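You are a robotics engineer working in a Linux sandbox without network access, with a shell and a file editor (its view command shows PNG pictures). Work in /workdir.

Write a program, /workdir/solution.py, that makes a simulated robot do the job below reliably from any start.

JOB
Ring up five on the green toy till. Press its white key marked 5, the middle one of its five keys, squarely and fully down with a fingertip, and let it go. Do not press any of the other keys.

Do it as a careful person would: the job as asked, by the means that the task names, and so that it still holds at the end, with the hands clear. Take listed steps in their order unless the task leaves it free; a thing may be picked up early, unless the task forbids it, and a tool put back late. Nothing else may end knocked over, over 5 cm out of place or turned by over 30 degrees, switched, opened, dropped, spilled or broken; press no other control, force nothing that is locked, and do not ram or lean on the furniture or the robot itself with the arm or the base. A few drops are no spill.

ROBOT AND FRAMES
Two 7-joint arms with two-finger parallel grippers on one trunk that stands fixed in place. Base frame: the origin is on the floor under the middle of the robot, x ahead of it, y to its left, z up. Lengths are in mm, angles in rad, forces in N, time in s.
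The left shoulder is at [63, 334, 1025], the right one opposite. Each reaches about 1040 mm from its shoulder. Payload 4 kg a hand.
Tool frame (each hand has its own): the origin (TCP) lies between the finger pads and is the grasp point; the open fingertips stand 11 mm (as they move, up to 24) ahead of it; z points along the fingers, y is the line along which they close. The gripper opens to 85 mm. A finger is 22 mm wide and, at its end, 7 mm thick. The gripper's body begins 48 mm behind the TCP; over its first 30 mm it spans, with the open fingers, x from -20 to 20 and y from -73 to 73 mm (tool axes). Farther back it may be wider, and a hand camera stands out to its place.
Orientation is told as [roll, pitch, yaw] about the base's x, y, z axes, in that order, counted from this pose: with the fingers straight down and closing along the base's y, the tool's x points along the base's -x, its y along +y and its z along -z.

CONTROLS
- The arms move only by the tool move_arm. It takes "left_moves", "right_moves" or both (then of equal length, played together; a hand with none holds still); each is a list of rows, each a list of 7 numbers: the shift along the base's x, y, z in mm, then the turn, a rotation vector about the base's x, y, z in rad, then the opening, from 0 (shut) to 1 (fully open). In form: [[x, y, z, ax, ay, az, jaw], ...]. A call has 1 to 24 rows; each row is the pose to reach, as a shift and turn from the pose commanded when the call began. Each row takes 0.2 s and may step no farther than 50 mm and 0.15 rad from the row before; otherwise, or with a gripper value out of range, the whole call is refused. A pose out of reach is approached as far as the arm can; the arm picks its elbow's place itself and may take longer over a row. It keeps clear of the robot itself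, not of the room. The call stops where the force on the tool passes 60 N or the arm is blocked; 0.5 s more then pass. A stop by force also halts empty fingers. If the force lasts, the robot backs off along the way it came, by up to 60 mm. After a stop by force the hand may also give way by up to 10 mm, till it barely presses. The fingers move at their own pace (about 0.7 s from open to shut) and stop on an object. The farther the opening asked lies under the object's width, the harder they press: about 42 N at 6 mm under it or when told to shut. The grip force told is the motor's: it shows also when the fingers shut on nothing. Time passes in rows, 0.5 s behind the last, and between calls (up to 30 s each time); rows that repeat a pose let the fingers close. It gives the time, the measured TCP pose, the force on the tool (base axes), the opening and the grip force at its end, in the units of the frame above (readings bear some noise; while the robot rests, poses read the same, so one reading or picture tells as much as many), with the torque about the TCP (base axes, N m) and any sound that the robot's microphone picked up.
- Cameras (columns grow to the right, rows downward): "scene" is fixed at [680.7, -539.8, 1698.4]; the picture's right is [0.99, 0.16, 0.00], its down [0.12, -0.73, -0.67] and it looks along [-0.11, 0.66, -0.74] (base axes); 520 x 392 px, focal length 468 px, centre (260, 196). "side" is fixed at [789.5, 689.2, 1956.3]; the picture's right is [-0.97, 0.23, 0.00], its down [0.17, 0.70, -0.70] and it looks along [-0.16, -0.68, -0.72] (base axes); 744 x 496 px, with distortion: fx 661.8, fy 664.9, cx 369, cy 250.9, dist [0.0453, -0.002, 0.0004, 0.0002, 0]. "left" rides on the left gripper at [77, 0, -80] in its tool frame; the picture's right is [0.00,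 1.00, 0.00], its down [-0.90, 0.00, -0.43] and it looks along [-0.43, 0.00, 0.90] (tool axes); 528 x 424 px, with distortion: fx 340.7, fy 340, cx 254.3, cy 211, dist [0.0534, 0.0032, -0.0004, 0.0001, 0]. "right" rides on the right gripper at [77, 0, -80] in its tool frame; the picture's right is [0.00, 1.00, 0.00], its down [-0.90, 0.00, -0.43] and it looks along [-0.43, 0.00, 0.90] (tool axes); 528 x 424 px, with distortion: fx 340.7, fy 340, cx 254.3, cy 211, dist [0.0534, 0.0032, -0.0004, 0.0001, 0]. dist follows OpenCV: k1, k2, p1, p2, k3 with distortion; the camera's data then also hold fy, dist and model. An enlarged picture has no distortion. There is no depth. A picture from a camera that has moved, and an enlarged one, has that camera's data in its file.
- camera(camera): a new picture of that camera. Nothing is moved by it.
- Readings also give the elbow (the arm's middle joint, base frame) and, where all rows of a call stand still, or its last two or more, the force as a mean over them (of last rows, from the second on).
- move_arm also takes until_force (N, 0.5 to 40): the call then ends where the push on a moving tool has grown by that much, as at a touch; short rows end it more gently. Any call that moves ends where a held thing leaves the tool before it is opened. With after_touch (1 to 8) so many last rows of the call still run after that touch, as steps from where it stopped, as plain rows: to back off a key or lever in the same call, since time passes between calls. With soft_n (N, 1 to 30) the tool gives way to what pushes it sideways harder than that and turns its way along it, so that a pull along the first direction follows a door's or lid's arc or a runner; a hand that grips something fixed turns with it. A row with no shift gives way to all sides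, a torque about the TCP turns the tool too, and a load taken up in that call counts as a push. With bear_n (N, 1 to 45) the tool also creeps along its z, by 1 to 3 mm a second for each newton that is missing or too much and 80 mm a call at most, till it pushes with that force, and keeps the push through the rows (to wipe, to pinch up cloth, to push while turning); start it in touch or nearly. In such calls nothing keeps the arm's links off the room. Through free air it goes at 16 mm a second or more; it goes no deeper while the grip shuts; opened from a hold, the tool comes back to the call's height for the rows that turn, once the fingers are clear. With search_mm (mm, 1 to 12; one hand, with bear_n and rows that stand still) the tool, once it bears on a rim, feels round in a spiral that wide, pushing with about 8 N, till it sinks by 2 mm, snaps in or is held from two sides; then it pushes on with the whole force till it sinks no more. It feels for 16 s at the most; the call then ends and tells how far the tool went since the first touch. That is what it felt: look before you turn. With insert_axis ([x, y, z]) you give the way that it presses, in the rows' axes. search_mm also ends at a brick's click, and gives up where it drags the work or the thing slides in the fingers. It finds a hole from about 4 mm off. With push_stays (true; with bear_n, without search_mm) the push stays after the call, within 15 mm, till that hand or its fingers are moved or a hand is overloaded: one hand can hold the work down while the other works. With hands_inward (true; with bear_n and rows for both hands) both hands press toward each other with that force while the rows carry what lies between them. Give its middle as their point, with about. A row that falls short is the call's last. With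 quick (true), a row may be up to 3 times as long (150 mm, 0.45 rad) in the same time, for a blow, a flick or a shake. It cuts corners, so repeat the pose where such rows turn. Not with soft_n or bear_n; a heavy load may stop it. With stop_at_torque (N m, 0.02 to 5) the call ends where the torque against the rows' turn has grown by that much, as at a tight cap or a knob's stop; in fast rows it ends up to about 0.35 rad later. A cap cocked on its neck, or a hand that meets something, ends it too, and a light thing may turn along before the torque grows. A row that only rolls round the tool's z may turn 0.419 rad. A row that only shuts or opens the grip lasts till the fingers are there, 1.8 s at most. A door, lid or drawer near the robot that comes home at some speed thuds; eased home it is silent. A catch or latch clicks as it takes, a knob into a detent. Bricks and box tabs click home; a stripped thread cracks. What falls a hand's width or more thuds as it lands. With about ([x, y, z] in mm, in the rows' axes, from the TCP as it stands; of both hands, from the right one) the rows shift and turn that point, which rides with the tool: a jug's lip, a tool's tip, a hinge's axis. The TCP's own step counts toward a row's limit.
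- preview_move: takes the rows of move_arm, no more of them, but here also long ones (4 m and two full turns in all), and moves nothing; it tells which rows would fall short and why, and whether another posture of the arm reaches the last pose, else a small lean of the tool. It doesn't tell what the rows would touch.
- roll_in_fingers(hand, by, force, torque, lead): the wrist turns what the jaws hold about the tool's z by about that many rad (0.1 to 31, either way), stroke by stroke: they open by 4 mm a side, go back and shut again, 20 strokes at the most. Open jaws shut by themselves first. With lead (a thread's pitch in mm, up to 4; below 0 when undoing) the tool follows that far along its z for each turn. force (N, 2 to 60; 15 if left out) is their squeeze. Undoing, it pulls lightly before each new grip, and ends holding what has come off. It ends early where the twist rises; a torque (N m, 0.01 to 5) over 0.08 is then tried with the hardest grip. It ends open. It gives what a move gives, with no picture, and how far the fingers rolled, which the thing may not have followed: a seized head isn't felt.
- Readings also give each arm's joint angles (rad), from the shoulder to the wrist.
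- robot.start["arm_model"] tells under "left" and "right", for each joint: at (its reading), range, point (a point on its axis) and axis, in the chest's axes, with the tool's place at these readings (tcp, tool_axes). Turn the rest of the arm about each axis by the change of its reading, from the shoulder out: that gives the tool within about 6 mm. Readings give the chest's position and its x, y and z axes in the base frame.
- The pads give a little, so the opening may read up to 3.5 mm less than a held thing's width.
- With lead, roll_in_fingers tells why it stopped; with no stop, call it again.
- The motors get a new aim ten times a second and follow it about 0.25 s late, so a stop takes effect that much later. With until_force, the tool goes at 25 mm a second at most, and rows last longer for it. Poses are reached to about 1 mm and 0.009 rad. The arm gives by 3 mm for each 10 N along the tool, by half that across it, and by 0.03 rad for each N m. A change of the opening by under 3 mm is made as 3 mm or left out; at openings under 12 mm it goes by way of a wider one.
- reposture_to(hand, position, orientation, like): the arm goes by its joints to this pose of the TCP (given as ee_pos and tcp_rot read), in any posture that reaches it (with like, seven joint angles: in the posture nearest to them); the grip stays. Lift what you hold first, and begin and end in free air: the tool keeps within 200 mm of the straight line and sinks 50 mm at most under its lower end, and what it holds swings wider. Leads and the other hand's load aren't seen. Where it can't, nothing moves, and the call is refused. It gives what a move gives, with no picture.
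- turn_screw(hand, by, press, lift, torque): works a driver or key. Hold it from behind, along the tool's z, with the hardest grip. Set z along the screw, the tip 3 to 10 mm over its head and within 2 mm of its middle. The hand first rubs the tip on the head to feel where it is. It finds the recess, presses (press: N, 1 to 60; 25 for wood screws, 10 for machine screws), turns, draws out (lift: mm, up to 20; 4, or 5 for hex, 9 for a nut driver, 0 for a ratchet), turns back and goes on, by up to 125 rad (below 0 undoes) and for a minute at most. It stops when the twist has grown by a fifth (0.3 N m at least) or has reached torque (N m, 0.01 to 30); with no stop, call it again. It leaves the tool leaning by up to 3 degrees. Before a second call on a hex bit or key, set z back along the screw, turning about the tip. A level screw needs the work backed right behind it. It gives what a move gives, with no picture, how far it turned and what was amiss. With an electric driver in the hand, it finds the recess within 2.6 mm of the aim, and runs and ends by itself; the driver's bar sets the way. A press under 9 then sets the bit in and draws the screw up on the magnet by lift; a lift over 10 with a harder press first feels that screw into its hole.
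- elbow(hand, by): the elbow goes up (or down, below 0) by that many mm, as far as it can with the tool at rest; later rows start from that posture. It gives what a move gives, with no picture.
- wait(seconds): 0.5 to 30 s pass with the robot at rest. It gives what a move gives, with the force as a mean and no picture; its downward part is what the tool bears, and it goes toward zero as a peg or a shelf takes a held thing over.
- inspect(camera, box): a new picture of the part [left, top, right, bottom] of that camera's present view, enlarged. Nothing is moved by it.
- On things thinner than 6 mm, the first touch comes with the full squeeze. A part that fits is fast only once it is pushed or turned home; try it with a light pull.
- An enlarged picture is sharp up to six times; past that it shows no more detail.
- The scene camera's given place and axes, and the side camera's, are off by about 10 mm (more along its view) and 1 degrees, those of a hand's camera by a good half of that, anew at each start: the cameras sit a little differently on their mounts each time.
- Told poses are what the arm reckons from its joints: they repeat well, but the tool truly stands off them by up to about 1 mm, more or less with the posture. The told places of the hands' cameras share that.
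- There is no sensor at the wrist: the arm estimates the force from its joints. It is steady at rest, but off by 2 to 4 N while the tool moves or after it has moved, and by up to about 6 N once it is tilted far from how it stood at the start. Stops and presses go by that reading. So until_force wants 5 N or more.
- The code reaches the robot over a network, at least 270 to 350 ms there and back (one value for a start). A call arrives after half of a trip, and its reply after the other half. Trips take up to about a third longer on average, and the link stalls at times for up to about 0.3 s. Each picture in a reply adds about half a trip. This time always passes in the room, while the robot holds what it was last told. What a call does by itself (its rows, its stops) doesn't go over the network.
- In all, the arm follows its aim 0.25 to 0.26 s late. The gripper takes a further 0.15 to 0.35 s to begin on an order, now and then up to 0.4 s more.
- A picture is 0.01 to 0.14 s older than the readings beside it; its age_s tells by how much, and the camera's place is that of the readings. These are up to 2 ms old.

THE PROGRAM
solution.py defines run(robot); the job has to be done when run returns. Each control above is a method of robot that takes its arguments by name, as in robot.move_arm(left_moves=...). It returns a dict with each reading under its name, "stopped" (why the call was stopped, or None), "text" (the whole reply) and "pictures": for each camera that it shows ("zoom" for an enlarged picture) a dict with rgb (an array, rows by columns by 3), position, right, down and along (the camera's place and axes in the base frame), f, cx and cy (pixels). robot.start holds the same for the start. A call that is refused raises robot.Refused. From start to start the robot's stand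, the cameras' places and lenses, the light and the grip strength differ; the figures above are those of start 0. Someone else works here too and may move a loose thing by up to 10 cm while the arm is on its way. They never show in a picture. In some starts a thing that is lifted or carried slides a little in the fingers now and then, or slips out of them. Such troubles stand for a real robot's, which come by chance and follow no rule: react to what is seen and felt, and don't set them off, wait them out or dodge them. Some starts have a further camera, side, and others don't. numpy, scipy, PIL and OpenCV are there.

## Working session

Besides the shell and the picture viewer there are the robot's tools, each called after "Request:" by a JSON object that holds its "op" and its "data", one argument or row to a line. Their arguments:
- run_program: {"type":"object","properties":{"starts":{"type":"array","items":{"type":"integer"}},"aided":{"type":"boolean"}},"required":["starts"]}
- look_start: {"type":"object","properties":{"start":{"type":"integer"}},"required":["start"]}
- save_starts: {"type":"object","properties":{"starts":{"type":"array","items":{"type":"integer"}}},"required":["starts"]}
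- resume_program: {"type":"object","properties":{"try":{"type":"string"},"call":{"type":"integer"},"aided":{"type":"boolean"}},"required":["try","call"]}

Start 0 reads:
clock: 0.0
left_ee_pos: [362.2, 104.2, 1155.5]
left_tcp_rot: [0.0, 0.0, -0.002]
left_wrist_force: [0.0, 0.0, 0.0]
left_moment: [0.0, 0.0, 0.0]
left_opening: 85.2
left_grasp_force: 0.1
left_joint angles: [0.579, 0.154, -0.073, 1.339, 0.012, 1.649, 2.492]
left_elbow: [117.1, 299.0, 1441.1]
right_ee_pos: [333.3, -174.0, 1230.0]
right_tcp_rot: [0.0, 0.0, 0.0]
right_wrist_force: [0.0, 0.0, 0.0]
right_moment: [0.0, 0.0, 0.0]
right_opening: 85.2
right_grasp_force: 0.0
right_joint angles: [0.534, 0.035, 0.021, 1.232, -0.002, 1.874, 2.628]
right_elbow: [75.0, -326.9, 1445.3]
chest position: [-0.1, -0.1, 1024.8]
chest axes: [[1.0, -0.0002, 0.0], [0.0002, 1.0, 0.0], [0.0, 0.0, 1.0]]
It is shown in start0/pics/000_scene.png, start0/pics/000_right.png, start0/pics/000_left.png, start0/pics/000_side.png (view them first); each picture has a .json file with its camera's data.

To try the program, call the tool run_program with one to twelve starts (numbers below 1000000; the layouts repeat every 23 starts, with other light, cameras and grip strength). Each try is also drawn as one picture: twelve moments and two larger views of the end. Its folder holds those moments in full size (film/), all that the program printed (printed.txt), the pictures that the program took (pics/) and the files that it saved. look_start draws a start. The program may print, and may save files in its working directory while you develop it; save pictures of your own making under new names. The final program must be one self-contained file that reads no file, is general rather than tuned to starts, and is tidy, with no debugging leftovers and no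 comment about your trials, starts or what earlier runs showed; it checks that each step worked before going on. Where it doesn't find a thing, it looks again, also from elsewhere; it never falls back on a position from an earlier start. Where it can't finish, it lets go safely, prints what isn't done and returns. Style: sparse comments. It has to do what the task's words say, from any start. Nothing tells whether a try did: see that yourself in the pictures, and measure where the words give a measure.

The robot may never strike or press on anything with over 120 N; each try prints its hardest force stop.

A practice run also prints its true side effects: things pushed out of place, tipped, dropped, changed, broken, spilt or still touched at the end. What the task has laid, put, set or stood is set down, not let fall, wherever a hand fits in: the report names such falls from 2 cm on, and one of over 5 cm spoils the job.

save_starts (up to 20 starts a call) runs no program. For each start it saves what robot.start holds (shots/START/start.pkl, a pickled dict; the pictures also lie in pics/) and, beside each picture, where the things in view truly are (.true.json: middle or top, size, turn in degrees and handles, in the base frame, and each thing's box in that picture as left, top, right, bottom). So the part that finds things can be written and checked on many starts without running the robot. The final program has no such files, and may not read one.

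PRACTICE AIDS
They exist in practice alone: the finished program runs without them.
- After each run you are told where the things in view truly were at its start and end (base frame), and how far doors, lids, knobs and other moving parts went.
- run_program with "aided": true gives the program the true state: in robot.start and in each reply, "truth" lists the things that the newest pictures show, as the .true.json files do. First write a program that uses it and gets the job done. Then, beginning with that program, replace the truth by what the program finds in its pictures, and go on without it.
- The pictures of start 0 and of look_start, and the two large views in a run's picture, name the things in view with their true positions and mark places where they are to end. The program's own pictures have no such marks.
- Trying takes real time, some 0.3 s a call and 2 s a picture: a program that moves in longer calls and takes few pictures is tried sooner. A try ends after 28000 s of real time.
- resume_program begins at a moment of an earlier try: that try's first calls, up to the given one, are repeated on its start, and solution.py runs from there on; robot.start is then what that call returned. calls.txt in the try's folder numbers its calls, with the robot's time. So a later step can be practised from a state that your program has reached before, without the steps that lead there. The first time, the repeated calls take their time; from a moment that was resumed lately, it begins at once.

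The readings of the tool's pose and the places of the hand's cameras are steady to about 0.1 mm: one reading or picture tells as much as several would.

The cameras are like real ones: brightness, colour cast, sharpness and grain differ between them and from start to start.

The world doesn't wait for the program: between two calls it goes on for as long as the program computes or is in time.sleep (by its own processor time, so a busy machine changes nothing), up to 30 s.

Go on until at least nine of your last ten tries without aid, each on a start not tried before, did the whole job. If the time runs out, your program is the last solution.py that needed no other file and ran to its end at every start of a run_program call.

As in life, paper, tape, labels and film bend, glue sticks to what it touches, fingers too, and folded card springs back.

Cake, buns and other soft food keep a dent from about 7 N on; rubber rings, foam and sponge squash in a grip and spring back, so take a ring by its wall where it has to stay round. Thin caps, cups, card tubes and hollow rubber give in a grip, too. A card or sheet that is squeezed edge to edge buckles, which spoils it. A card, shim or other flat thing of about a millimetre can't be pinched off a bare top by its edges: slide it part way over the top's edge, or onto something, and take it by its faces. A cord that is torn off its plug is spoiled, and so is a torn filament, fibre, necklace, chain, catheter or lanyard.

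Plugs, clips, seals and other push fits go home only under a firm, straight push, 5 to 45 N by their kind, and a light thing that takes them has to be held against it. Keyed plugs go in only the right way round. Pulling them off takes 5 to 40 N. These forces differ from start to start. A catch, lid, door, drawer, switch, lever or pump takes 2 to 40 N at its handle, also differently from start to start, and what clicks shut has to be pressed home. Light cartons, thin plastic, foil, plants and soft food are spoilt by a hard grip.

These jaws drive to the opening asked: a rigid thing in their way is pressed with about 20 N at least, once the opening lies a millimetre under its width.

```bash
cd /workdir; ls -laR . | head -50; cat start0/pics/*.json
```

```text
.:
total 16
drwxr-xr-x  4 agent agent 4096 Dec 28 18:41 .
drwxr-xr-x 22 root  root  4096 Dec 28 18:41 ..
drwxr-xr-x  2 agent agent 4096 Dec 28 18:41 pics
drwxr-xr-x  3 agent agent 4096 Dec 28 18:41 start0

./pics:
total 8
drwxr-xr-x 2 agent agent 4096 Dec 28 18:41 .
drwxr-xr-x 4 agent agent 4096 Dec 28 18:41 ..

./start0:
total 12
drwxr-xr-x 3 agent agent 4096 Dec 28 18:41 .
drwxr-xr-x 4 agent agent 4096 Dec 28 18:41 ..
drwxr-xr-x 2 agent agent 4096 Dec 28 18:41 pics

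./start0/pics:
total 1456
drwxr-xr-x 2 agent agent   4096 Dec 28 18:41 .
drwxr-xr-x 3 agent agent   4096 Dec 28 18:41 ..
-rw-r--r-- 1 agent agent    268 Jan  1  1970 000_left.json
-rw-r--r-- 1 agent agent 338111 Jan  1  1970 000_left.png
-rw-r--r-- 1 agent agent    273 Jan  1  1970 000_right.json
-rw-r--r-- 1 agent agent 319439 Jan  1  1970 000_right.png
-rw-r--r-- 1 agent agent    195 Jan  1  1970 000_scene.json
-rw-r--r-- 1 agent agent 341916 Jan  1  1970 000_scene.png
-rw-r--r-- 1 agent agent    271 Jan  1  1970 000_side.json
-rw-r--r-- 1 agent agent 460969 Jan  1  1970 000_side.png
{"position": [285.1, 104.1, 1235.9], "right": [0.003, 1.0, -0.0004], "down": [0.9028, -0.0026, 0.43], "along": [0.43, -0.0017, -0.9028], "f": 340.7, "cx": 254.3, "cy": 211.0, "fy": 340.0, "dist": [0.0534, 0.0032, -0.0004, 0.0001, 0], "model": "radial", "age_s": 0.038}{"position": [257.1, -174.4, 1311.1], "right": [0.002, 1.0, -0.0009], "down": [0.9029, -0.0015, 0.4301], "along": [0.4301, -0.0017, -0.9029], "f": 340.7, "cx": 254.3, "cy": 211.0, "fy": 340.0, "dist": [0.0534, 0.0032, -0.0004, 0.0001, 0], "model": "radial", "age_s": 0.022}{"position": [680.7, -539.8, 1698.4], "right": [0.9874, 0.158, 0.0], "down": [0.1171, -0.7319, -0.6713], "along": [-0.1061, 0.6628, -0.7412], "f": 467.9, "cx": 260.0, "cy": 196.0, "age_s": 0.025}{"position": [789.5, 689.2, 1956.3], "right": [-0.9727, 0.232, 0.0], "down": [0.1664, 0.6974, -0.6971], "along": [-0.1618, -0.6781, -0.717], "f": 661.8, "cx": 369.0, "cy": 250.9, "fy": 664.9, "dist": [0.0453, -0.002, 0.0004, 0.0002, 0], "model": "radial", "age_s": 0.039}
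```

View /workdir/start0/pics/000_scene.png

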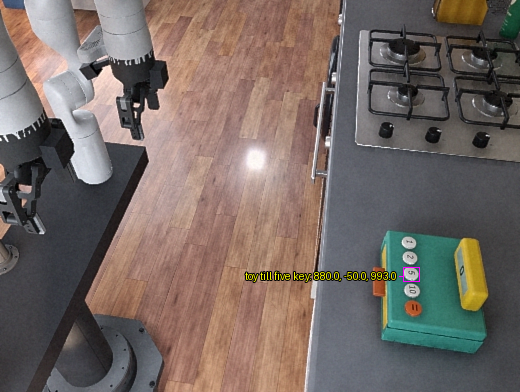

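View /workdir/start0/pics/000_right.png

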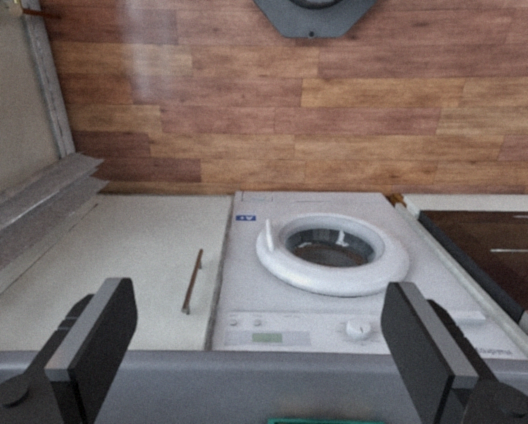

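View /workdir/start0/pics/000_left.png

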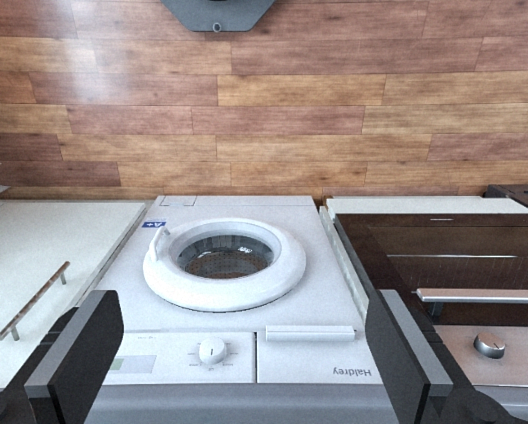

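View /workdir/start0/pics/000_side.png

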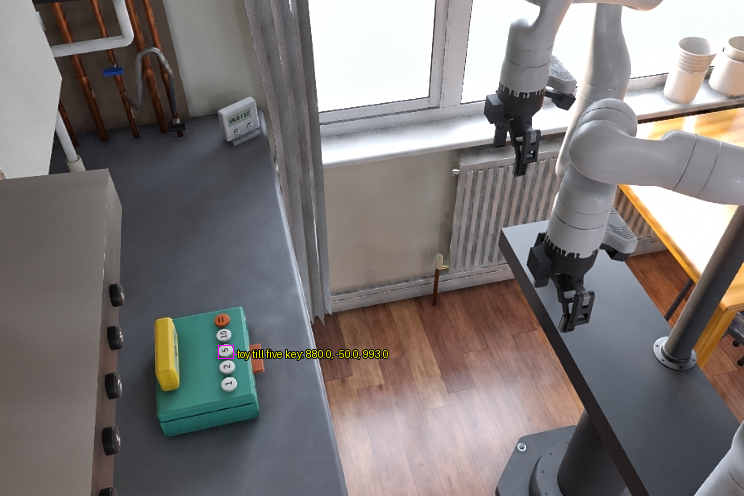

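Request:
{"op": "save_starts", "data": {
  "starts": [0,1,2,3,4,5,6,7,8,9,10,11,12,13,14,15,16,17,18,19]
}}

```text
shots/0: start.pkl, pics/000_scene.true.json, pics/000_right.true.json, pics/000_left.true.json, pics/000_side.true.json
shots/1: start.pkl, pics/000_scene.true.json, pics/000_right.true.json, pics/000_left.true.json, pics/000_side.true.json
shots/2: start.pkl, pics/000_scene.true.json, pics/000_right.true.json, pics/000_left.true.json, pics/000_side.true.json
shots/3: start.pkl, pics/000_scene.true.json, pics/000_right.true.json, pics/000_left.true.json, pics/000_side.true.json
shots/4: start.pkl, pics/000_scene.true.json, pics/000_right.true.json, pics/000_left.true.json, pics/000_side.true.json
shots/5: start.pkl, pics/000_scene.true.json, pics/000_right.true.json, pics/000_left.true.json, pics/000_side.true.json
shots/6: start.pkl, pics/000_scene.true.json, pics/000_right.true.json, pics/000_left.true.json, pics/000_side.true.json
shots/7: start.pkl, pics/000_scene.true.json, pics/000_right.true.json, pics/000_left.true.json, pics/000_side.true.json
shots/8: start.pkl, pics/000_scene.true.json, pics/000_right.true.json, pics/000_left.true.json, pics/000_side.true.json
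shots/9: start.pkl, pics/000_scene.true.json, pics/000_right.true.json, pics/000_left.true.json, pics/000_side.true.json
shots/10: start.pkl, pics/000_scene.true.json, pics/000_right.true.json, pics/000_left.true.json, pics/000_side.true.json
shots/11: start.pkl, pics/000_scene.true.json, pics/000_right.true.json, pics/000_left.true.json, pics/000_side.true.json
shots/12: start.pkl, pics/000_scene.true.json, pics/000_right.true.json, pics/000_left.true.json, pics/000_side.true.json
shots/13: start.pkl, pics/000_scene.true.json, pics/000_right.true.json, pics/000_left.true.json, pics/000_side.true.json
shots/14: start.pkl, pics/000_scene.true.json, pics/000_right.true.json, pics/000_left.true.json, pics/000_side.true.json
shots/15: start.pkl, pics/000_scene.true.json, pics/000_right.true.json, pics/000_left.true.json, pics/000_side.true.json
shots/16: start.pkl, pics/000_scene.true.json, pics/000_right.true.json, pics/000_left.true.json, pics/000_side.true.json
shots/17: start.pkl, pics/000_scene.true.json, pics/000_right.true.json, pics/000_left.true.json, pics/000_side.true.json
shots/18: start.pkl, pics/000_scene.true.json, pics/000_right.true.json, pics/000_left.true.json, pics/000_side.true.json
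shots/19: start.pkl, pics/000_scene.true.json, pics/000_right.true.json, pics/000_left.true.json, pics/000_side.true.json
```

```bash
cd /workdir; ls shots shots/0 shots/0/*; nproc; python3 -c "import cv2,scipy,numpy,sys;print(cv2.__version__,scipy.__version__,numpy.__version__,sys.version)"
```

```text
shots/0/start.pkl

shots:
0
1
10
11
12
13
14
15
16
17
18
19
2
3
4
5
6
7
8
9

shots/0:
pics
start.pkl

shots/0/pics:
000_left.json
000_left.png
000_left.true.json
000_right.json
000_right.png
000_right.true.json
000_scene.json
000_scene.png
000_scene.true.json
000_side.json
000_side.png
000_side.true.json
2
4.12.0 1.16.1 2.3.5 3.13.15 (main, Aug  5 2026, 12:25:43) [GCC 15.3.0]
```

Request:
{"op": "save_starts", "data": {
  "starts": [20,21,22,23,24,25,26,27,28,29,30,31,32,33,34,35,36,37,38,39]
}}

```text
shots/20: start.pkl, pics/000_scene.true.json, pics/000_right.true.json, pics/000_left.true.json, pics/000_side.true.json
shots/21: start.pkl, pics/000_scene.true.json, pics/000_right.true.json, pics/000_left.true.json, pics/000_side.true.json
shots/22: start.pkl, pics/000_scene.true.json, pics/000_right.true.json, pics/000_left.true.json, pics/000_side.true.json
shots/23: start.pkl, pics/000_scene.true.json, pics/000_right.true.json, pics/000_left.true.json, pics/000_side.true.json
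shots/24: start.pkl, pics/000_scene.true.json, pics/000_right.true.json, pics/000_left.true.json, pics/000_side.true.json
shots/25: start.pkl, pics/000_scene.true.json, pics/000_right.true.json, pics/000_left.true.json, pics/000_side.true.json
shots/26: start.pkl, pics/000_scene.true.json, pics/000_right.true.json, pics/000_left.true.json, pics/000_side.true.json
shots/27: start.pkl, pics/000_scene.true.json, pics/000_right.true.json, pics/000_left.true.json, pics/000_side.true.json
shots/28: start.pkl, pics/000_scene.true.json, pics/000_right.true.json, pics/000_left.true.json, pics/000_side.true.json
shots/29: start.pkl, pics/000_scene.true.json, pics/000_right.true.json, pics/000_left.true.json, pics/000_side.true.json
shots/30: start.pkl, pics/000_scene.true.json, pics/000_right.true.json, pics/000_left.true.json, pics/000_side.true.json
shots/31: start.pkl, pics/000_scene.true.json, pics/000_right.true.json, pics/000_left.true.json, pics/000_side.true.json
shots/32: start.pkl, pics/000_scene.true.json, pics/000_right.true.json, pics/000_left.true.json, pics/000_side.true.json
shots/33: start.pkl, pics/000_scene.true.json, pics/000_right.true.json, pics/000_left.true.json, pics/000_side.true.json
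shots/34: start.pkl, pics/000_scene.true.json, pics/000_right.true.json, pics/000_left.true.json, pics/000_side.true.json
shots/35: start.pkl, pics/000_scene.true.json, pics/000_right.true.json, pics/000_left.true.json, pics/000_side.true.json
shots/36: start.pkl, pics/000_scene.true.json, pics/000_right.true.json, pics/000_left.true.json, pics/000_side.true.json
shots/37: start.pkl, pics/000_scene.true.json, pics/000_right.true.json, pics/000_left.true.json, pics/000_side.true.json
shots/38: start.pkl, pics/000_scene.true.json, pics/000_right.true.json, pics/000_left.true.json, pics/000_side.true.json
shots/39: start.pkl, pics/000_scene.true.json, pics/000_right.true.json, pics/000_left.true.json, pics/000_side.true.json
```

```bash
cd /workdir; cat shots/0/pics/*.true.json; echo; python3 - <<'E'
import pickle,json,numpy as np
np.set_printoptions(precision=3,suppress=True)
s=pickle.load(open('shots/0/start.pkl','rb'))
for k,v in s.items():
    if k=='pictures':
        for c,p in v.items(): print(c,{a:(b if a!='rgb' else b.shape) for a,b in p.items()})
    else: print(k,':',v)
for i in range(20):
    s=pickle.load(open(f'shots/{i}/start.pkl','rb'))
    print(i,list(s['pictures']),s['left_ee_pos'],s['right_ee_pos'],s['chest position'] if 'chest position' in s else '', s['pictures']['scene']['position'])
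    print('   ',open(f'shots/{i}/pics/000_scene.true.json').read())
E
```

```text
{"time_s": 0.0, "things": [{"name": "toy till five key", "centre": [880.0, -50.0, 993.0], "handles": [[880.0, -50.0, 995.0]], "moves": "slides", "axis": [0.0, 0.0, -1.0], "now": -0.0, "shut_open": [0.0, 2.0]}]}{"time_s": 0.0, "things": [{"name": "toy till five key", "centre": [880.0, -50.0, 993.0], "handles": [[880.0, -50.0, 995.0]], "moves": "slides", "axis": [0.0, 0.0, -1.0], "now": -0.0, "shut_open": [0.0, 2.0]}]}{"time_s": 0.0, "things": [{"name": "toy till five key", "centre": [880.0, -50.0, 993.0], "handles": [[880.0, -50.0, 995.0]], "moves": "slides", "axis": [0.0, 0.0, -1.0], "now": -0.0, "shut_open": [0.0, 2.0], "box": [403, 267, 419, 281]}]}{"time_s": 0.0, "things": [{"name": "toy till five key", "centre": [880.0, -50.0, 993.0], "handles": [[880.0, -50.0, 995.0]], "moves": "slides", "axis": [0.0, 0.0, -1.0], "now": -0.0, "shut_open": [0.0, 2.0], "box": [218, 345, 233, 358]}]}
stopped : None
text : clock: 0.0
left_ee_pos: [362.2, 104.2, 1155.5]
left_tcp_rot: [0.0, 0.0, -0.002]
left_wrist_force: [0.0, 0.0, 0.0]
left_moment: [0.0, 0.0, 0.0]
left_opening: 85.2
left_grasp_force: 0.1
left_joint angles: [0.579, 0.154, -0.073, 1.339, 0.012, 1.649, 2.492]
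left_elbow: [117.1, 299.0, 1441.1]
right_ee_pos: [333.3, -174.0, 1230.0]
right_tcp_rot: [0.0, 0.0, 0.0]
right_wrist_force: [0.0, 0.0, 0.0]
right_moment: [0.0, 0.0, 0.0]
right_opening: 85.2
right_grasp_force: 0.0
right_joint angles: [0.534, 0.035, 0.021, 1.232, -0.002, 1.874, 2.628]
right_elbow: [75.0, -326.9, 1445.3]
chest position: [-0.1, -0.1, 1024.8]
chest axes: [[1.0, -0.0002, 0.0], [0.0002, 1.0, 0.0], [0.0, 0.0, 1.0]]
clock : 0.0
left_ee_pos : [362.2, 104.2, 1155.5]
left_tcp_rot : [0.0, 0.0, -0.002]
left_wrist_force : [0.0, 0.0, 0.0]
left_moment : [0.0, 0.0, 0.0]
left_opening : 85.2
left_grasp_force : 0.1
left_joint angles : [0.579, 0.154, -0.073, 1.339, 0.012, 1.649, 2.492]
left_elbow : [117.1, 299.0, 1441.1]
right_ee_pos : [333.3, -174.0, 1230.0]
right_tcp_rot : [0.0, 0.0, 0.0]
right_wrist_force : [0.0, 0.0, 0.0]
right_moment : [0.0, 0.0, 0.0]
right_opening : 85.2
right_grasp_force : 0.0
right_joint angles : [0.534, 0.035, 0.021, 1.232, -0.002, 1.874, 2.628]
right_elbow : [75.0, -326.9, 1445.3]
chest position : [-0.1, -0.1, 1024.8]
chest axes : [[1.0, -0.0002, 0.0], [0.0002, 1.0, 0.0], [0.0, 0.0, 1.0]]
scene {'position': array([ 680.7, -539.8, 1698.4]), 'right': array([0.987, 0.158, 0.   ]), 'down': array([ 0.117, -0.732, -0.671]), 'along': array([-0.106,  0.663, -0.741]), 'f': 467.9, 'cx': 260.0, 'cy': 196.0, 'age_s': 0.025, 'rgb': (392, 520, 3)}
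right {'position': array([ 257.1, -174.4, 1311.1]), 'right': array([ 0.002,  1.   , -0.001]), 'down': array([ 0.903, -0.002,  0.43 ]), 'along': array([ 0.43 , -0.002, -0.903]), 'f': 340.7, 'cx': 254.3, 'cy': 211.0, 'fy': 340.0, 'dist': array([ 0.053,  0.003, -0.   ,  0.   ,  0.   ]), 'model': 'radial', 'age_s': 0.022, 'rgb': (424, 528, 3)}
left {'position': array([ 285.1,  104.1, 1235.9]), 'right': array([ 0.003,  1.   , -0.   ]), 'down': array([ 0.903, -0.003,  0.43 ]), 'along': array([ 0.43 , -0.002, -0.903]), 'f': 340.7, 'cx': 254.3, 'cy': 211.0, 'fy': 340.0, 'dist': array([ 0.053,  0.003, -0.   ,  0.   ,  0.   ]), 'model': 'radial', 'age_s': 0.038, 'rgb': (424, 528, 3)}
side {'position': array([ 789.5,  689.2, 1956.3]), 'right': array([-0.973,  0.232,  0.   ]), 'down': array([ 0.166,  0.697, -0.697]), 'along': array([-0.162, -0.678, -0.717]), 'f': 661.8, 'cx': 369.0, 'cy': 250.9, 'fy': 664.9, 'dist': array([ 0.045, -0.002,  0.   ,  0.   ,  0.   ]), 'model': 'radial', 'age_s': 0.039, 'rgb': (496, 744, 3)}
arm_model : {'left': {'at': [0.57875, 0.15429, -0.074, 1.33919, 0.01222, 1.64881, 2.49163], 'range': [[-3.05433, 3.05433], [-2.19911, 2.19911], [-3.05433, 3.05433], [0.03491, 2.53073], [-3.05433, 3.05433], [-2.04204, 2.04204], [-3.05433, 3.05433]], 'point': [[60.0, 330.0, -128.4], [62.9, 334.5, 0.0], [93.5, 322.2, 207.9], [116.7, 299.4, 415.8], [278.1, 168.4, 432.1], [362.0, 104.3, 440.3], [361.9, 104.3, 272.9]], 'axis': [[0.0, 0.0, -1.0], [0.5469, 0.8372, 0.0], [0.1286, -0.084, 0.9881], [0.6066, 0.7949, -0.0114], [0.7931, -0.6041, 0.0777], [0.6059, 0.7955, 0.0008], [0.0002, 0.0008, -1.0]], 'slides': [False, False, False, False, False, False, False], 'tcp': [362.0, 104.4, 130.8], 'tool_axes': [[-1.0, 0.0009, -0.0002], [0.0009, 1.0, 0.0008], [0.0002, 0.0008, -1.0]]},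 'right': {'at': [0.53442, 0.03491, 0.02164, 1.2315, -0.00087, 1.87518, 2.62847], 'range': [[-3.05433, 3.05433], [-2.19911, 2.19911], [-3.05433, 3.05433], [0.03491, 2.53073], [-3.05433, 3.05433], [-2.04204, 2.04204], [-3.05433, 3.05433]], 'point': [[60.0, -330.0, -128.4], [62.7, -334.6, 0.0], [72.3, -336.4, 210.3], [75.5, -327.1, 420.5], [245.6, -223.9, 483.0], [333.5, -174.2, 514.7], [333.5, -174.0, 347.3]], 'axis': [[0.0, 0.0, 1.0], [-0.5094, 0.8605, 0.0], [-0.03, -0.0177, -0.9994], [-0.4907, 0.8713, -0.0007], [-0.8311, -0.4683, -0.2998], [-0.4909, 0.8712, 0.0001], [-0.0001, -0.0002, 1.0]], 'slides': [False, False, False, False, False, False, False], 'tcp': [333.5, -174.0, 205.2], 'tool_axes': [[-1.0, -0.0001, -0.0001], [-0.0001, 1.0, 0.0002], [0.0001, 0.0002, -1.0]]}}
0 ['scene', 'right', 'left', 'side'] [362.2, 104.2, 1155.5] [333.3, -174.0, 1230.0] [-0.1, -0.1, 1024.8] [ 680.7 -539.8 1698.4]
    {"time_s": 0.0, "things": [{"name": "toy till five key", "centre": [880.0, -50.0, 993.0], "handles": [[880.0, -50.0, 995.0]], "moves": "slides", "axis": [0.0, 0.0, -1.0], "now": -0.0, "shut_open": [0.0, 2.0], "box": [403, 267, 419, 281]}]}
1 ['scene', 'right', 'left', 'side'] [417.6, 192.0, 1155.9] [351.2, -137.2, 1156.5] [0.0, 0.1, 1024.9] [ 798.8  451.3 1731.4]
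    {"time_s": 0.0, "things": [{"name": "toy till five key", "centre": [880.0, 50.0, 993.0], "handles": [[880.0, 50.0, 995.0]], "moves": "slides", "axis": [0.0, 0.0, -1.0], "now": -0.0, "shut_open": [0.0, 2.0], "box": [106, 325, 125, 343]}]}
2 ['scene', 'right', 'left', 'side'] [356.8, 117.1, 1155.8] [336.2, -167.6, 1185.8] [0.0, 0.1, 1024.8] [ 734.2  621.9 1495.9]
    {"time_s": 0.0, "things": [{"name": "toy till five key", "centre": [880.0, 0.0, 993.0], "handles": [[880.0, 0.0, 995.0]], "moves": "slides", "axis": [0.0, 0.0, -1.0], "now": -0.0, "shut_open": [0.0, 2.0], "box": [79, 277, 98, 290]}]}
3 ['scene', 'right', 'left', 'side'] [343.3, 153.8, 1210.1] [405.5, -215.9, 1155.4] [0.0, 0.1, 1024.8] [1011.4  491.7 1539.2]
    {"time_s": 0.0, "things": [{"name": "toy till five key", "centre": [880.0, -50.0, 993.0], "handles": [[880.0, -50.0, 995.0]], "moves": "slides", "axis": [0.0, 0.0, -1.0], "now": -0.0, "shut_open": [0.0, 2.0], "box": [91, 299, 110, 315]}]}
4 ['scene', 'right', 'left', 'side'] [334.4, 172.2, 1209.4] [349.3, -139.5, 1199.6] [-0.2, 0.0, 1024.7] [ 738.9  602.6 1602.8]
    {"time_s": 0.0, "things": [{"name": "toy till five key", "centre": [880.0, 50.0, 993.0], "handles": [[880.0, 50.0, 995.0]], "moves": "slides", "axis": [0.0, 0.0, -1.0], "now": -0.0, "shut_open": [0.0, 2.0], "box": [97, 300, 113, 313]}]}
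5 ['scene', 'right', 'left', 'side'] [348.9, 140.3, 1184.1] [352.0, -133.7, 1197.3] [0.1, 0.0, 1024.7] [1086.9 -394.1 1553.7]
    {"time_s": 0.0, "things": [{"name": "toy till five key", "centre": [880.0, 0.0, 993.0], "handles": [[880.0, 0.0, 995.0]], "moves": "slides", "axis": [0.0, 0.0, -1.0], "now": -0.0, "shut_open": [0.0, 2.0], "box": [396, 348, 418, 367]}]}
6 ['scene', 'right', 'left', 'side'] [361.1, 104.0, 1203.6] [391.9, -241.8, 1179.0] [0.1, -0.1, 1024.9] [ 740.1  736.7 1886.5]
    {"time_s": 0.0, "things": [{"name": "toy till five key", "centre": [880.0, -50.0, 993.0], "handles": [[880.0, -50.0, 995.0]], "moves": "slides", "axis": [0.0, 0.0, -1.0], "now": -0.0, "shut_open": [0.0, 2.0], "box": [129, 264, 141, 275]}]}
7 ['scene', 'right', 'left', 'side'] [350.9, 136.3, 1156.3] [353.5, -128.7, 1156.3] [0.1, -0.0, 1024.8] [ 751.3  563.5 1614.1]
    {"time_s": 0.0, "things": [{"name": "toy till five key", "centre": [880.0, 50.0, 993.0], "handles": [[880.0, 50.0, 995.0]], "moves": "slides", "axis": [0.0, 0.0, -1.0], "now": -0.0, "shut_open": [0.0, 2.0], "box": [97, 289, 115, 304]}]}
8 ['scene', 'right', 'left', 'side'] [349.8, 138.3, 1179.1] [359.5, -112.5, 1155.8] [0.0, 0.1, 1024.7] [ 647.1 -471.1 1703.8]
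    {"time_s": 0.0, "things": [{"name": "toy till five key", "centre": [880.0, 0.0, 993.0], "handles": [[880.0, 0.0, 995.0]], "moves": "slides", "axis": [0.0, 0.0, -1.0], "now": -0.0, "shut_open": [0.0, 2.0], "box": [407, 266, 423, 281]}]}
9 ['scene', 'right', 'left', 'side'] [360.0, 109.0, 1183.6] [326.1, -187.8, 1189.2] [-0.2, -0.0, 1024.8] [ 742.  -515.  1710.3]
    {"time_s": 0.0, "things": [{"name": "toy till five key", "centre": [880.0, -50.0, 993.0], "handles": [[880.0, -50.0, 995.0]], "moves": "slides", "axis": [0.0, 0.0, -1.0], "now": -0.0, "shut_open": [0.0, 2.0], "box": [404, 290, 420, 305]}]}
10 ['scene', 'right', 'left', 'side'] [346.6, 146.0, 1218.5] [416.6, -195.6, 1156.4] [-0.1, 0.1, 1024.8] [ 729.9  625.4 1520.7]
    {"time_s": 0.0, "things": [{"name": "toy till five key", "centre": [880.0, 50.0, 993.0], "handles": [[880.0, 50.0, 995.0]], "moves": "slides", "axis": [0.0, 0.0, -1.0], "now": -0.0, "shut_open": [0.0, 2.0], "box": [78, 283, 96, 296]}]}
11 ['scene', 'right', 'left', 'side'] [351.5, 134.3, 1157.0] [340.3, -160.2, 1199.3] [0.0, 0.1, 1025.0] [ 943.4 -419.9 1675.2]
    {"time_s": 0.0, "things": [{"name": "toy till five key", "centre": [880.0, 0.0, 993.0], "handles": [[880.0, 0.0, 995.0]], "moves": "slides", "axis": [0.0, 0.0, -1.0], "now": -0.0, "shut_open": [0.0, 2.0], "box": [405, 324, 424, 342]}]}
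12 ['scene', 'right', 'left', 'side'] [419.7, 187.5, 1155.1] [326.3, -186.7, 1206.1] [-0.1, -0.1, 1024.8] [ 973.3 -353.  1726.4]
    {"time_s": 0.0, "things": [{"name": "toy till five key", "centre": [880.0, -50.0, 993.0], "handles": [[880.0, -50.0, 995.0]], "moves": "slides", "axis": [0.0, 0.0, -1.0], "now": -0.0, "shut_open": [0.0, 2.0], "box": [363, 357, 381, 375]}]}
13 ['scene', 'right', 'left', 'side'] [343.3, 154.1, 1190.3] [347.8, -143.1, 1223.3] [-0.1, -0.1, 1024.9] [ 152.7  441.8 1541.9]
    {"time_s": 0.0, "things": [{"name": "toy till five key", "centre": [880.0, 50.0, 993.0], "handles": [[880.0, 50.0, 995.0]], "moves": "slides", "axis": [0.0, 0.0, -1.0], "now": -0.0, "shut_open": [0.0, 2.0], "box": [83, 222, 99, 233]}]}
14 ['scene', 'right', 'left', 'side'] [339.8, 161.5, 1206.7] [411.8, -205.0, 1157.1] [0.1, -0.1, 1024.9] [ 796.7  761.3 1918.9]
    {"time_s": 0.0, "things": [{"name": "toy till five key", "centre": [880.0, 0.0, 993.0], "handles": [[880.0, 0.0, 995.0]], "moves": "slides", "axis": [0.0, 0.0, -1.0], "now": -0.0, "shut_open": [0.0, 2.0], "box": [126, 268, 139, 279]}]}
15 ['scene', 'right', 'left', 'side'] [350.6, 135.5, 1156.1] [347.8, -143.5, 1201.1] [-0.1, 0.2, 1024.8] [ 999.3  503.3 1532.4]
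    {"time_s": 0.0, "things": [{"name": "toy till five key", "centre": [880.0, 50.0, 993.0], "handles": [[880.0, 50.0, 995.0]], "moves": "slides", "axis": [0.0, 0.0, -1.0], "now": -0.0, "shut_open": [0.0, 2.0], "box": [116, 325, 137, 344]}]}
16 ['scene', 'right', 'left', 'side'] [346.1, 148.8, 1191.8] [349.8, -138.2, 1156.8] [-0.1, 0.0, 1024.8] [ 659.3  542.7 1654. ]
    {"time_s": 0.0, "things": [{"name": "toy till five key", "centre": [880.0, 0.0, 993.0], "handles": [[880.0, 0.0, 995.0]], "moves": "slides", "axis": [0.0, 0.0, -1.0], "now": -0.0, "shut_open": [0.0, 2.0], "box": [89, 265, 105, 278]}]}
17 ['scene', 'right', 'left', 'side'] [412.6, 204.1, 1156.2] [362.0, -102.5, 1206.5] [-0.0, -0.1, 1024.7] [ 718.7  963.9 1735.5]
    {"time_s": 0.0, "things": [{"name": "toy till five key", "centre": [880.0, 50.0, 993.0], "handles": [[880.0, 50.0, 995.0]], "moves": "slides", "axis": [0.0, 0.0, -1.0], "now": -0.0, "shut_open": [0.0, 2.0], "box": [153, 260, 165, 270]}]}
18 ['scene', 'right', 'left', 'side'] [350.9, 136.9, 1155.6] [334.7, -172.4, 1213.4] [-0.1, -0.0, 1024.8] [ 974.  -379.1 1698.1]
    {"time_s": 0.0, "things": [{"name": "toy till five key", "centre": [880.0, 0.0, 993.0], "handles": [[880.0, 0.0, 995.0]], "moves": "slides", "axis": [0.0, 0.0, -1.0], "now": -0.0, "shut_open": [0.0, 2.0], "box": [386, 329, 404, 347]}]}
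19 ['scene', 'right', 'left', 'side'] [415.5, 196.5, 1156.9] [352.7, -129.9, 1155.4] [-0.1, 0.1, 1025.0] [ 676.1  486.3 1733.1]
    {"time_s": 0.0, "things": [{"name": "toy till five key", "centre": [880.0, 50.0, 993.0], "handles": [[880.0, 50.0, 995.0]], "moves": "slides", "axis": [0.0, 0.0, -1.0], "now": -0.0, "shut_open": [0.0, 2.0], "box": [112, 267, 129, 283]}]}
```

```bash
cd /workdir; python3 - <<'E'
import pickle,json,numpy as np,cv2
for i in range(20,40):
    print(i,json.load(open(f'shots/{i}/pics/000_scene.true.json'))['things'])
for k in range(2):
    ims=[]
    for i in range(k*12,k*12+12):
        s=pickle.load(open(f'shots/{i}/start.pkl','rb'))
        im=cv2.resize(s['pictures']['scene']['rgb'],(480,362),interpolation=cv2.INTER_AREA)[...,::-1].copy()
        cv2.putText(im,f"{i} {s['pictures']['scene']['rgb'].shape}",(5,20),0,0.6,(0,255,255),2)
        ims.append(im)
    cv2.imwrite(f'm{k}.png',np.vstack([np.hstack(ims[r*4:r*4+4]) for r in range(3)]))
E
```

```text
20 [{'name': 'toy till five key', 'centre': [880.0, 0.0, 993.0], 'handles': [[880.0, 0.0, 995.0]], 'moves': 'slides', 'axis': [0.0, 0.0, -1.0], 'now': -0.0, 'shut_open': [0.0, 2.0], 'box': [102, 313, 120, 330]}]
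21 [{'name': 'toy till five key', 'centre': [880.0, 0.0, 993.0], 'handles': [[880.0, 0.0, 995.0]], 'moves': 'slides', 'axis': [0.0, 0.0, -1.0], 'now': -0.0, 'shut_open': [0.0, 2.0], 'box': [419, 284, 436, 298]}]
22 [{'name': 'toy till five key', 'centre': [880.0, 0.0, 993.0], 'handles': [[880.0, 0.0, 995.0]], 'moves': 'slides', 'axis': [0.0, 0.0, -1.0], 'now': -0.0, 'shut_open': [0.0, 2.0], 'box': [75, 316, 95, 332]}]
23 [{'name': 'toy till five key', 'centre': [880.0, -50.0, 993.0], 'handles': [[880.0, -50.0, 995.0]], 'moves': 'slides', 'axis': [0.0, 0.0, -1.0], 'now': -0.0, 'shut_open': [0.0, 2.0], 'box': [94, 274, 110, 288]}]
24 [{'name': 'toy till five key', 'centre': [880.0, 50.0, 993.0], 'handles': [[880.0, 50.0, 995.0]], 'moves': 'slides', 'axis': [0.0, 0.0, -1.0], 'now': -0.0, 'shut_open': [0.0, 2.0], 'box': [97, 262, 114, 277]}]
25 [{'name': 'toy till five key', 'centre': [880.0, 0.0, 993.0], 'handles': [[880.0, 0.0, 995.0]], 'moves': 'slides', 'axis': [0.0, 0.0, -1.0], 'now': -0.0, 'shut_open': [0.0, 2.0], 'box': [381, 329, 402, 348]}]
26 [{'name': 'toy till five key', 'centre': [880.0, -50.0, 993.0], 'handles': [[880.0, -50.0, 995.0]], 'moves': 'slides', 'axis': [0.0, 0.0, -1.0], 'now': -0.0, 'shut_open': [0.0, 2.0], 'box': [85, 276, 102, 290]}]
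27 [{'name': 'toy till five key', 'centre': [880.0, 50.0, 993.0], 'handles': [[880.0, 50.0, 995.0]], 'moves': 'slides', 'axis': [0.0, 0.0, -1.0], 'now': -0.0, 'shut_open': [0.0, 2.0], 'box': [104, 272, 121, 285]}]
28 [{'name': 'toy till five key', 'centre': [880.0, 0.0, 993.0], 'handles': [[880.0, 0.0, 995.0]], 'moves': 'slides', 'axis': [0.0, 0.0, -1.0], 'now': -0.0, 'shut_open': [0.0, 2.0], 'box': [410, 242, 426, 256]}]
29 [{'name': 'toy till five key', 'centre': [880.0, -50.0, 993.0], 'handles': [[880.0, -50.0, 995.0]], 'moves': 'slides', 'axis': [0.0, 0.0, -1.0], 'now': -0.0, 'shut_open': [0.0, 2.0], 'box': [408, 262, 424, 277]}]
30 [{'name': 'toy till five key', 'centre': [880.0, 50.0, 993.0], 'handles': [[880.0, 50.0, 995.0]], 'moves': 'slides', 'axis': [0.0, 0.0, -1.0], 'now': -0.0, 'shut_open': [0.0, 2.0], 'box': [102, 338, 121, 357]}]
31 [{'name': 'toy till five key', 'centre': [880.0, 0.0, 993.0], 'handles': [[880.0, 0.0, 995.0]], 'moves': 'slides', 'axis': [0.0, 0.0, -1.0], 'now': -0.0, 'shut_open': [0.0, 2.0], 'box': [87, 323, 108, 341]}]
32 [{'name': 'toy till five key', 'centre': [880.0, -50.0, 993.0], 'handles': [[880.0, -50.0, 995.0]], 'moves': 'slides', 'axis': [0.0, 0.0, -1.0], 'now': -0.0, 'shut_open': [0.0, 2.0], 'box': [92, 236, 109, 249]}]
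33 [{'name': 'toy till five key', 'centre': [880.0, 50.0, 993.0], 'handles': [[880.0, 50.0, 995.0]], 'moves': 'slides', 'axis': [0.0, 0.0, -1.0], 'now': -0.0, 'shut_open': [0.0, 2.0], 'box': [405, 273, 421, 288]}]
34 [{'name': 'toy till five key', 'centre': [880.0, 0.0, 993.0], 'handles': [[880.0, 0.0, 995.0]], 'moves': 'slides', 'axis': [0.0, 0.0, -1.0], 'now': -0.0, 'shut_open': [0.0, 2.0], 'box': [383, 356, 403, 375]}]
35 [{'name': 'toy till five key', 'centre': [880.0, -50.0, 993.0], 'handles': [[880.0, -50.0, 995.0]], 'moves': 'slides', 'axis': [0.0, 0.0, -1.0], 'now': -0.0, 'shut_open': [0.0, 2.0], 'box': [408, 259, 424, 273]}]
36 [{'name': 'toy till five key', 'centre': [880.0, 50.0, 993.0], 'handles': [[880.0, 50.0, 995.0]], 'moves': 'slides', 'axis': [0.0, 0.0, -1.0], 'now': -0.0, 'shut_open': [0.0, 2.0], 'box': [91, 309, 111, 325]}]
37 [{'name': 'toy till five key', 'centre': [880.0, 0.0, 993.0], 'handles': [[880.0, 0.0, 995.0]], 'moves': 'slides', 'axis': [0.0, 0.0, -1.0], 'now': -0.0, 'shut_open': [0.0, 2.0], 'box': [90, 330, 108, 348]}]
38 [{'name': 'toy till five key', 'centre': [880.0, 50.0, 993.0], 'handles': [[880.0, 50.0, 995.0]], 'moves': 'slides', 'axis': [0.0, 0.0, -1.0], 'now': -0.0, 'shut_open': [0.0, 2.0], 'box': [132, 349, 151, 368]}]
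39 [{'name': 'toy till five key', 'centre': [880.0, 0.0, 993.0], 'handles': [[880.0, 0.0, 995.0]], 'moves': 'slides', 'axis': [0.0, 0.0, -1.0], 'now': -0.0, 'shut_open': [0.0, 2.0], 'box': [389, 228, 405, 242]}]
```

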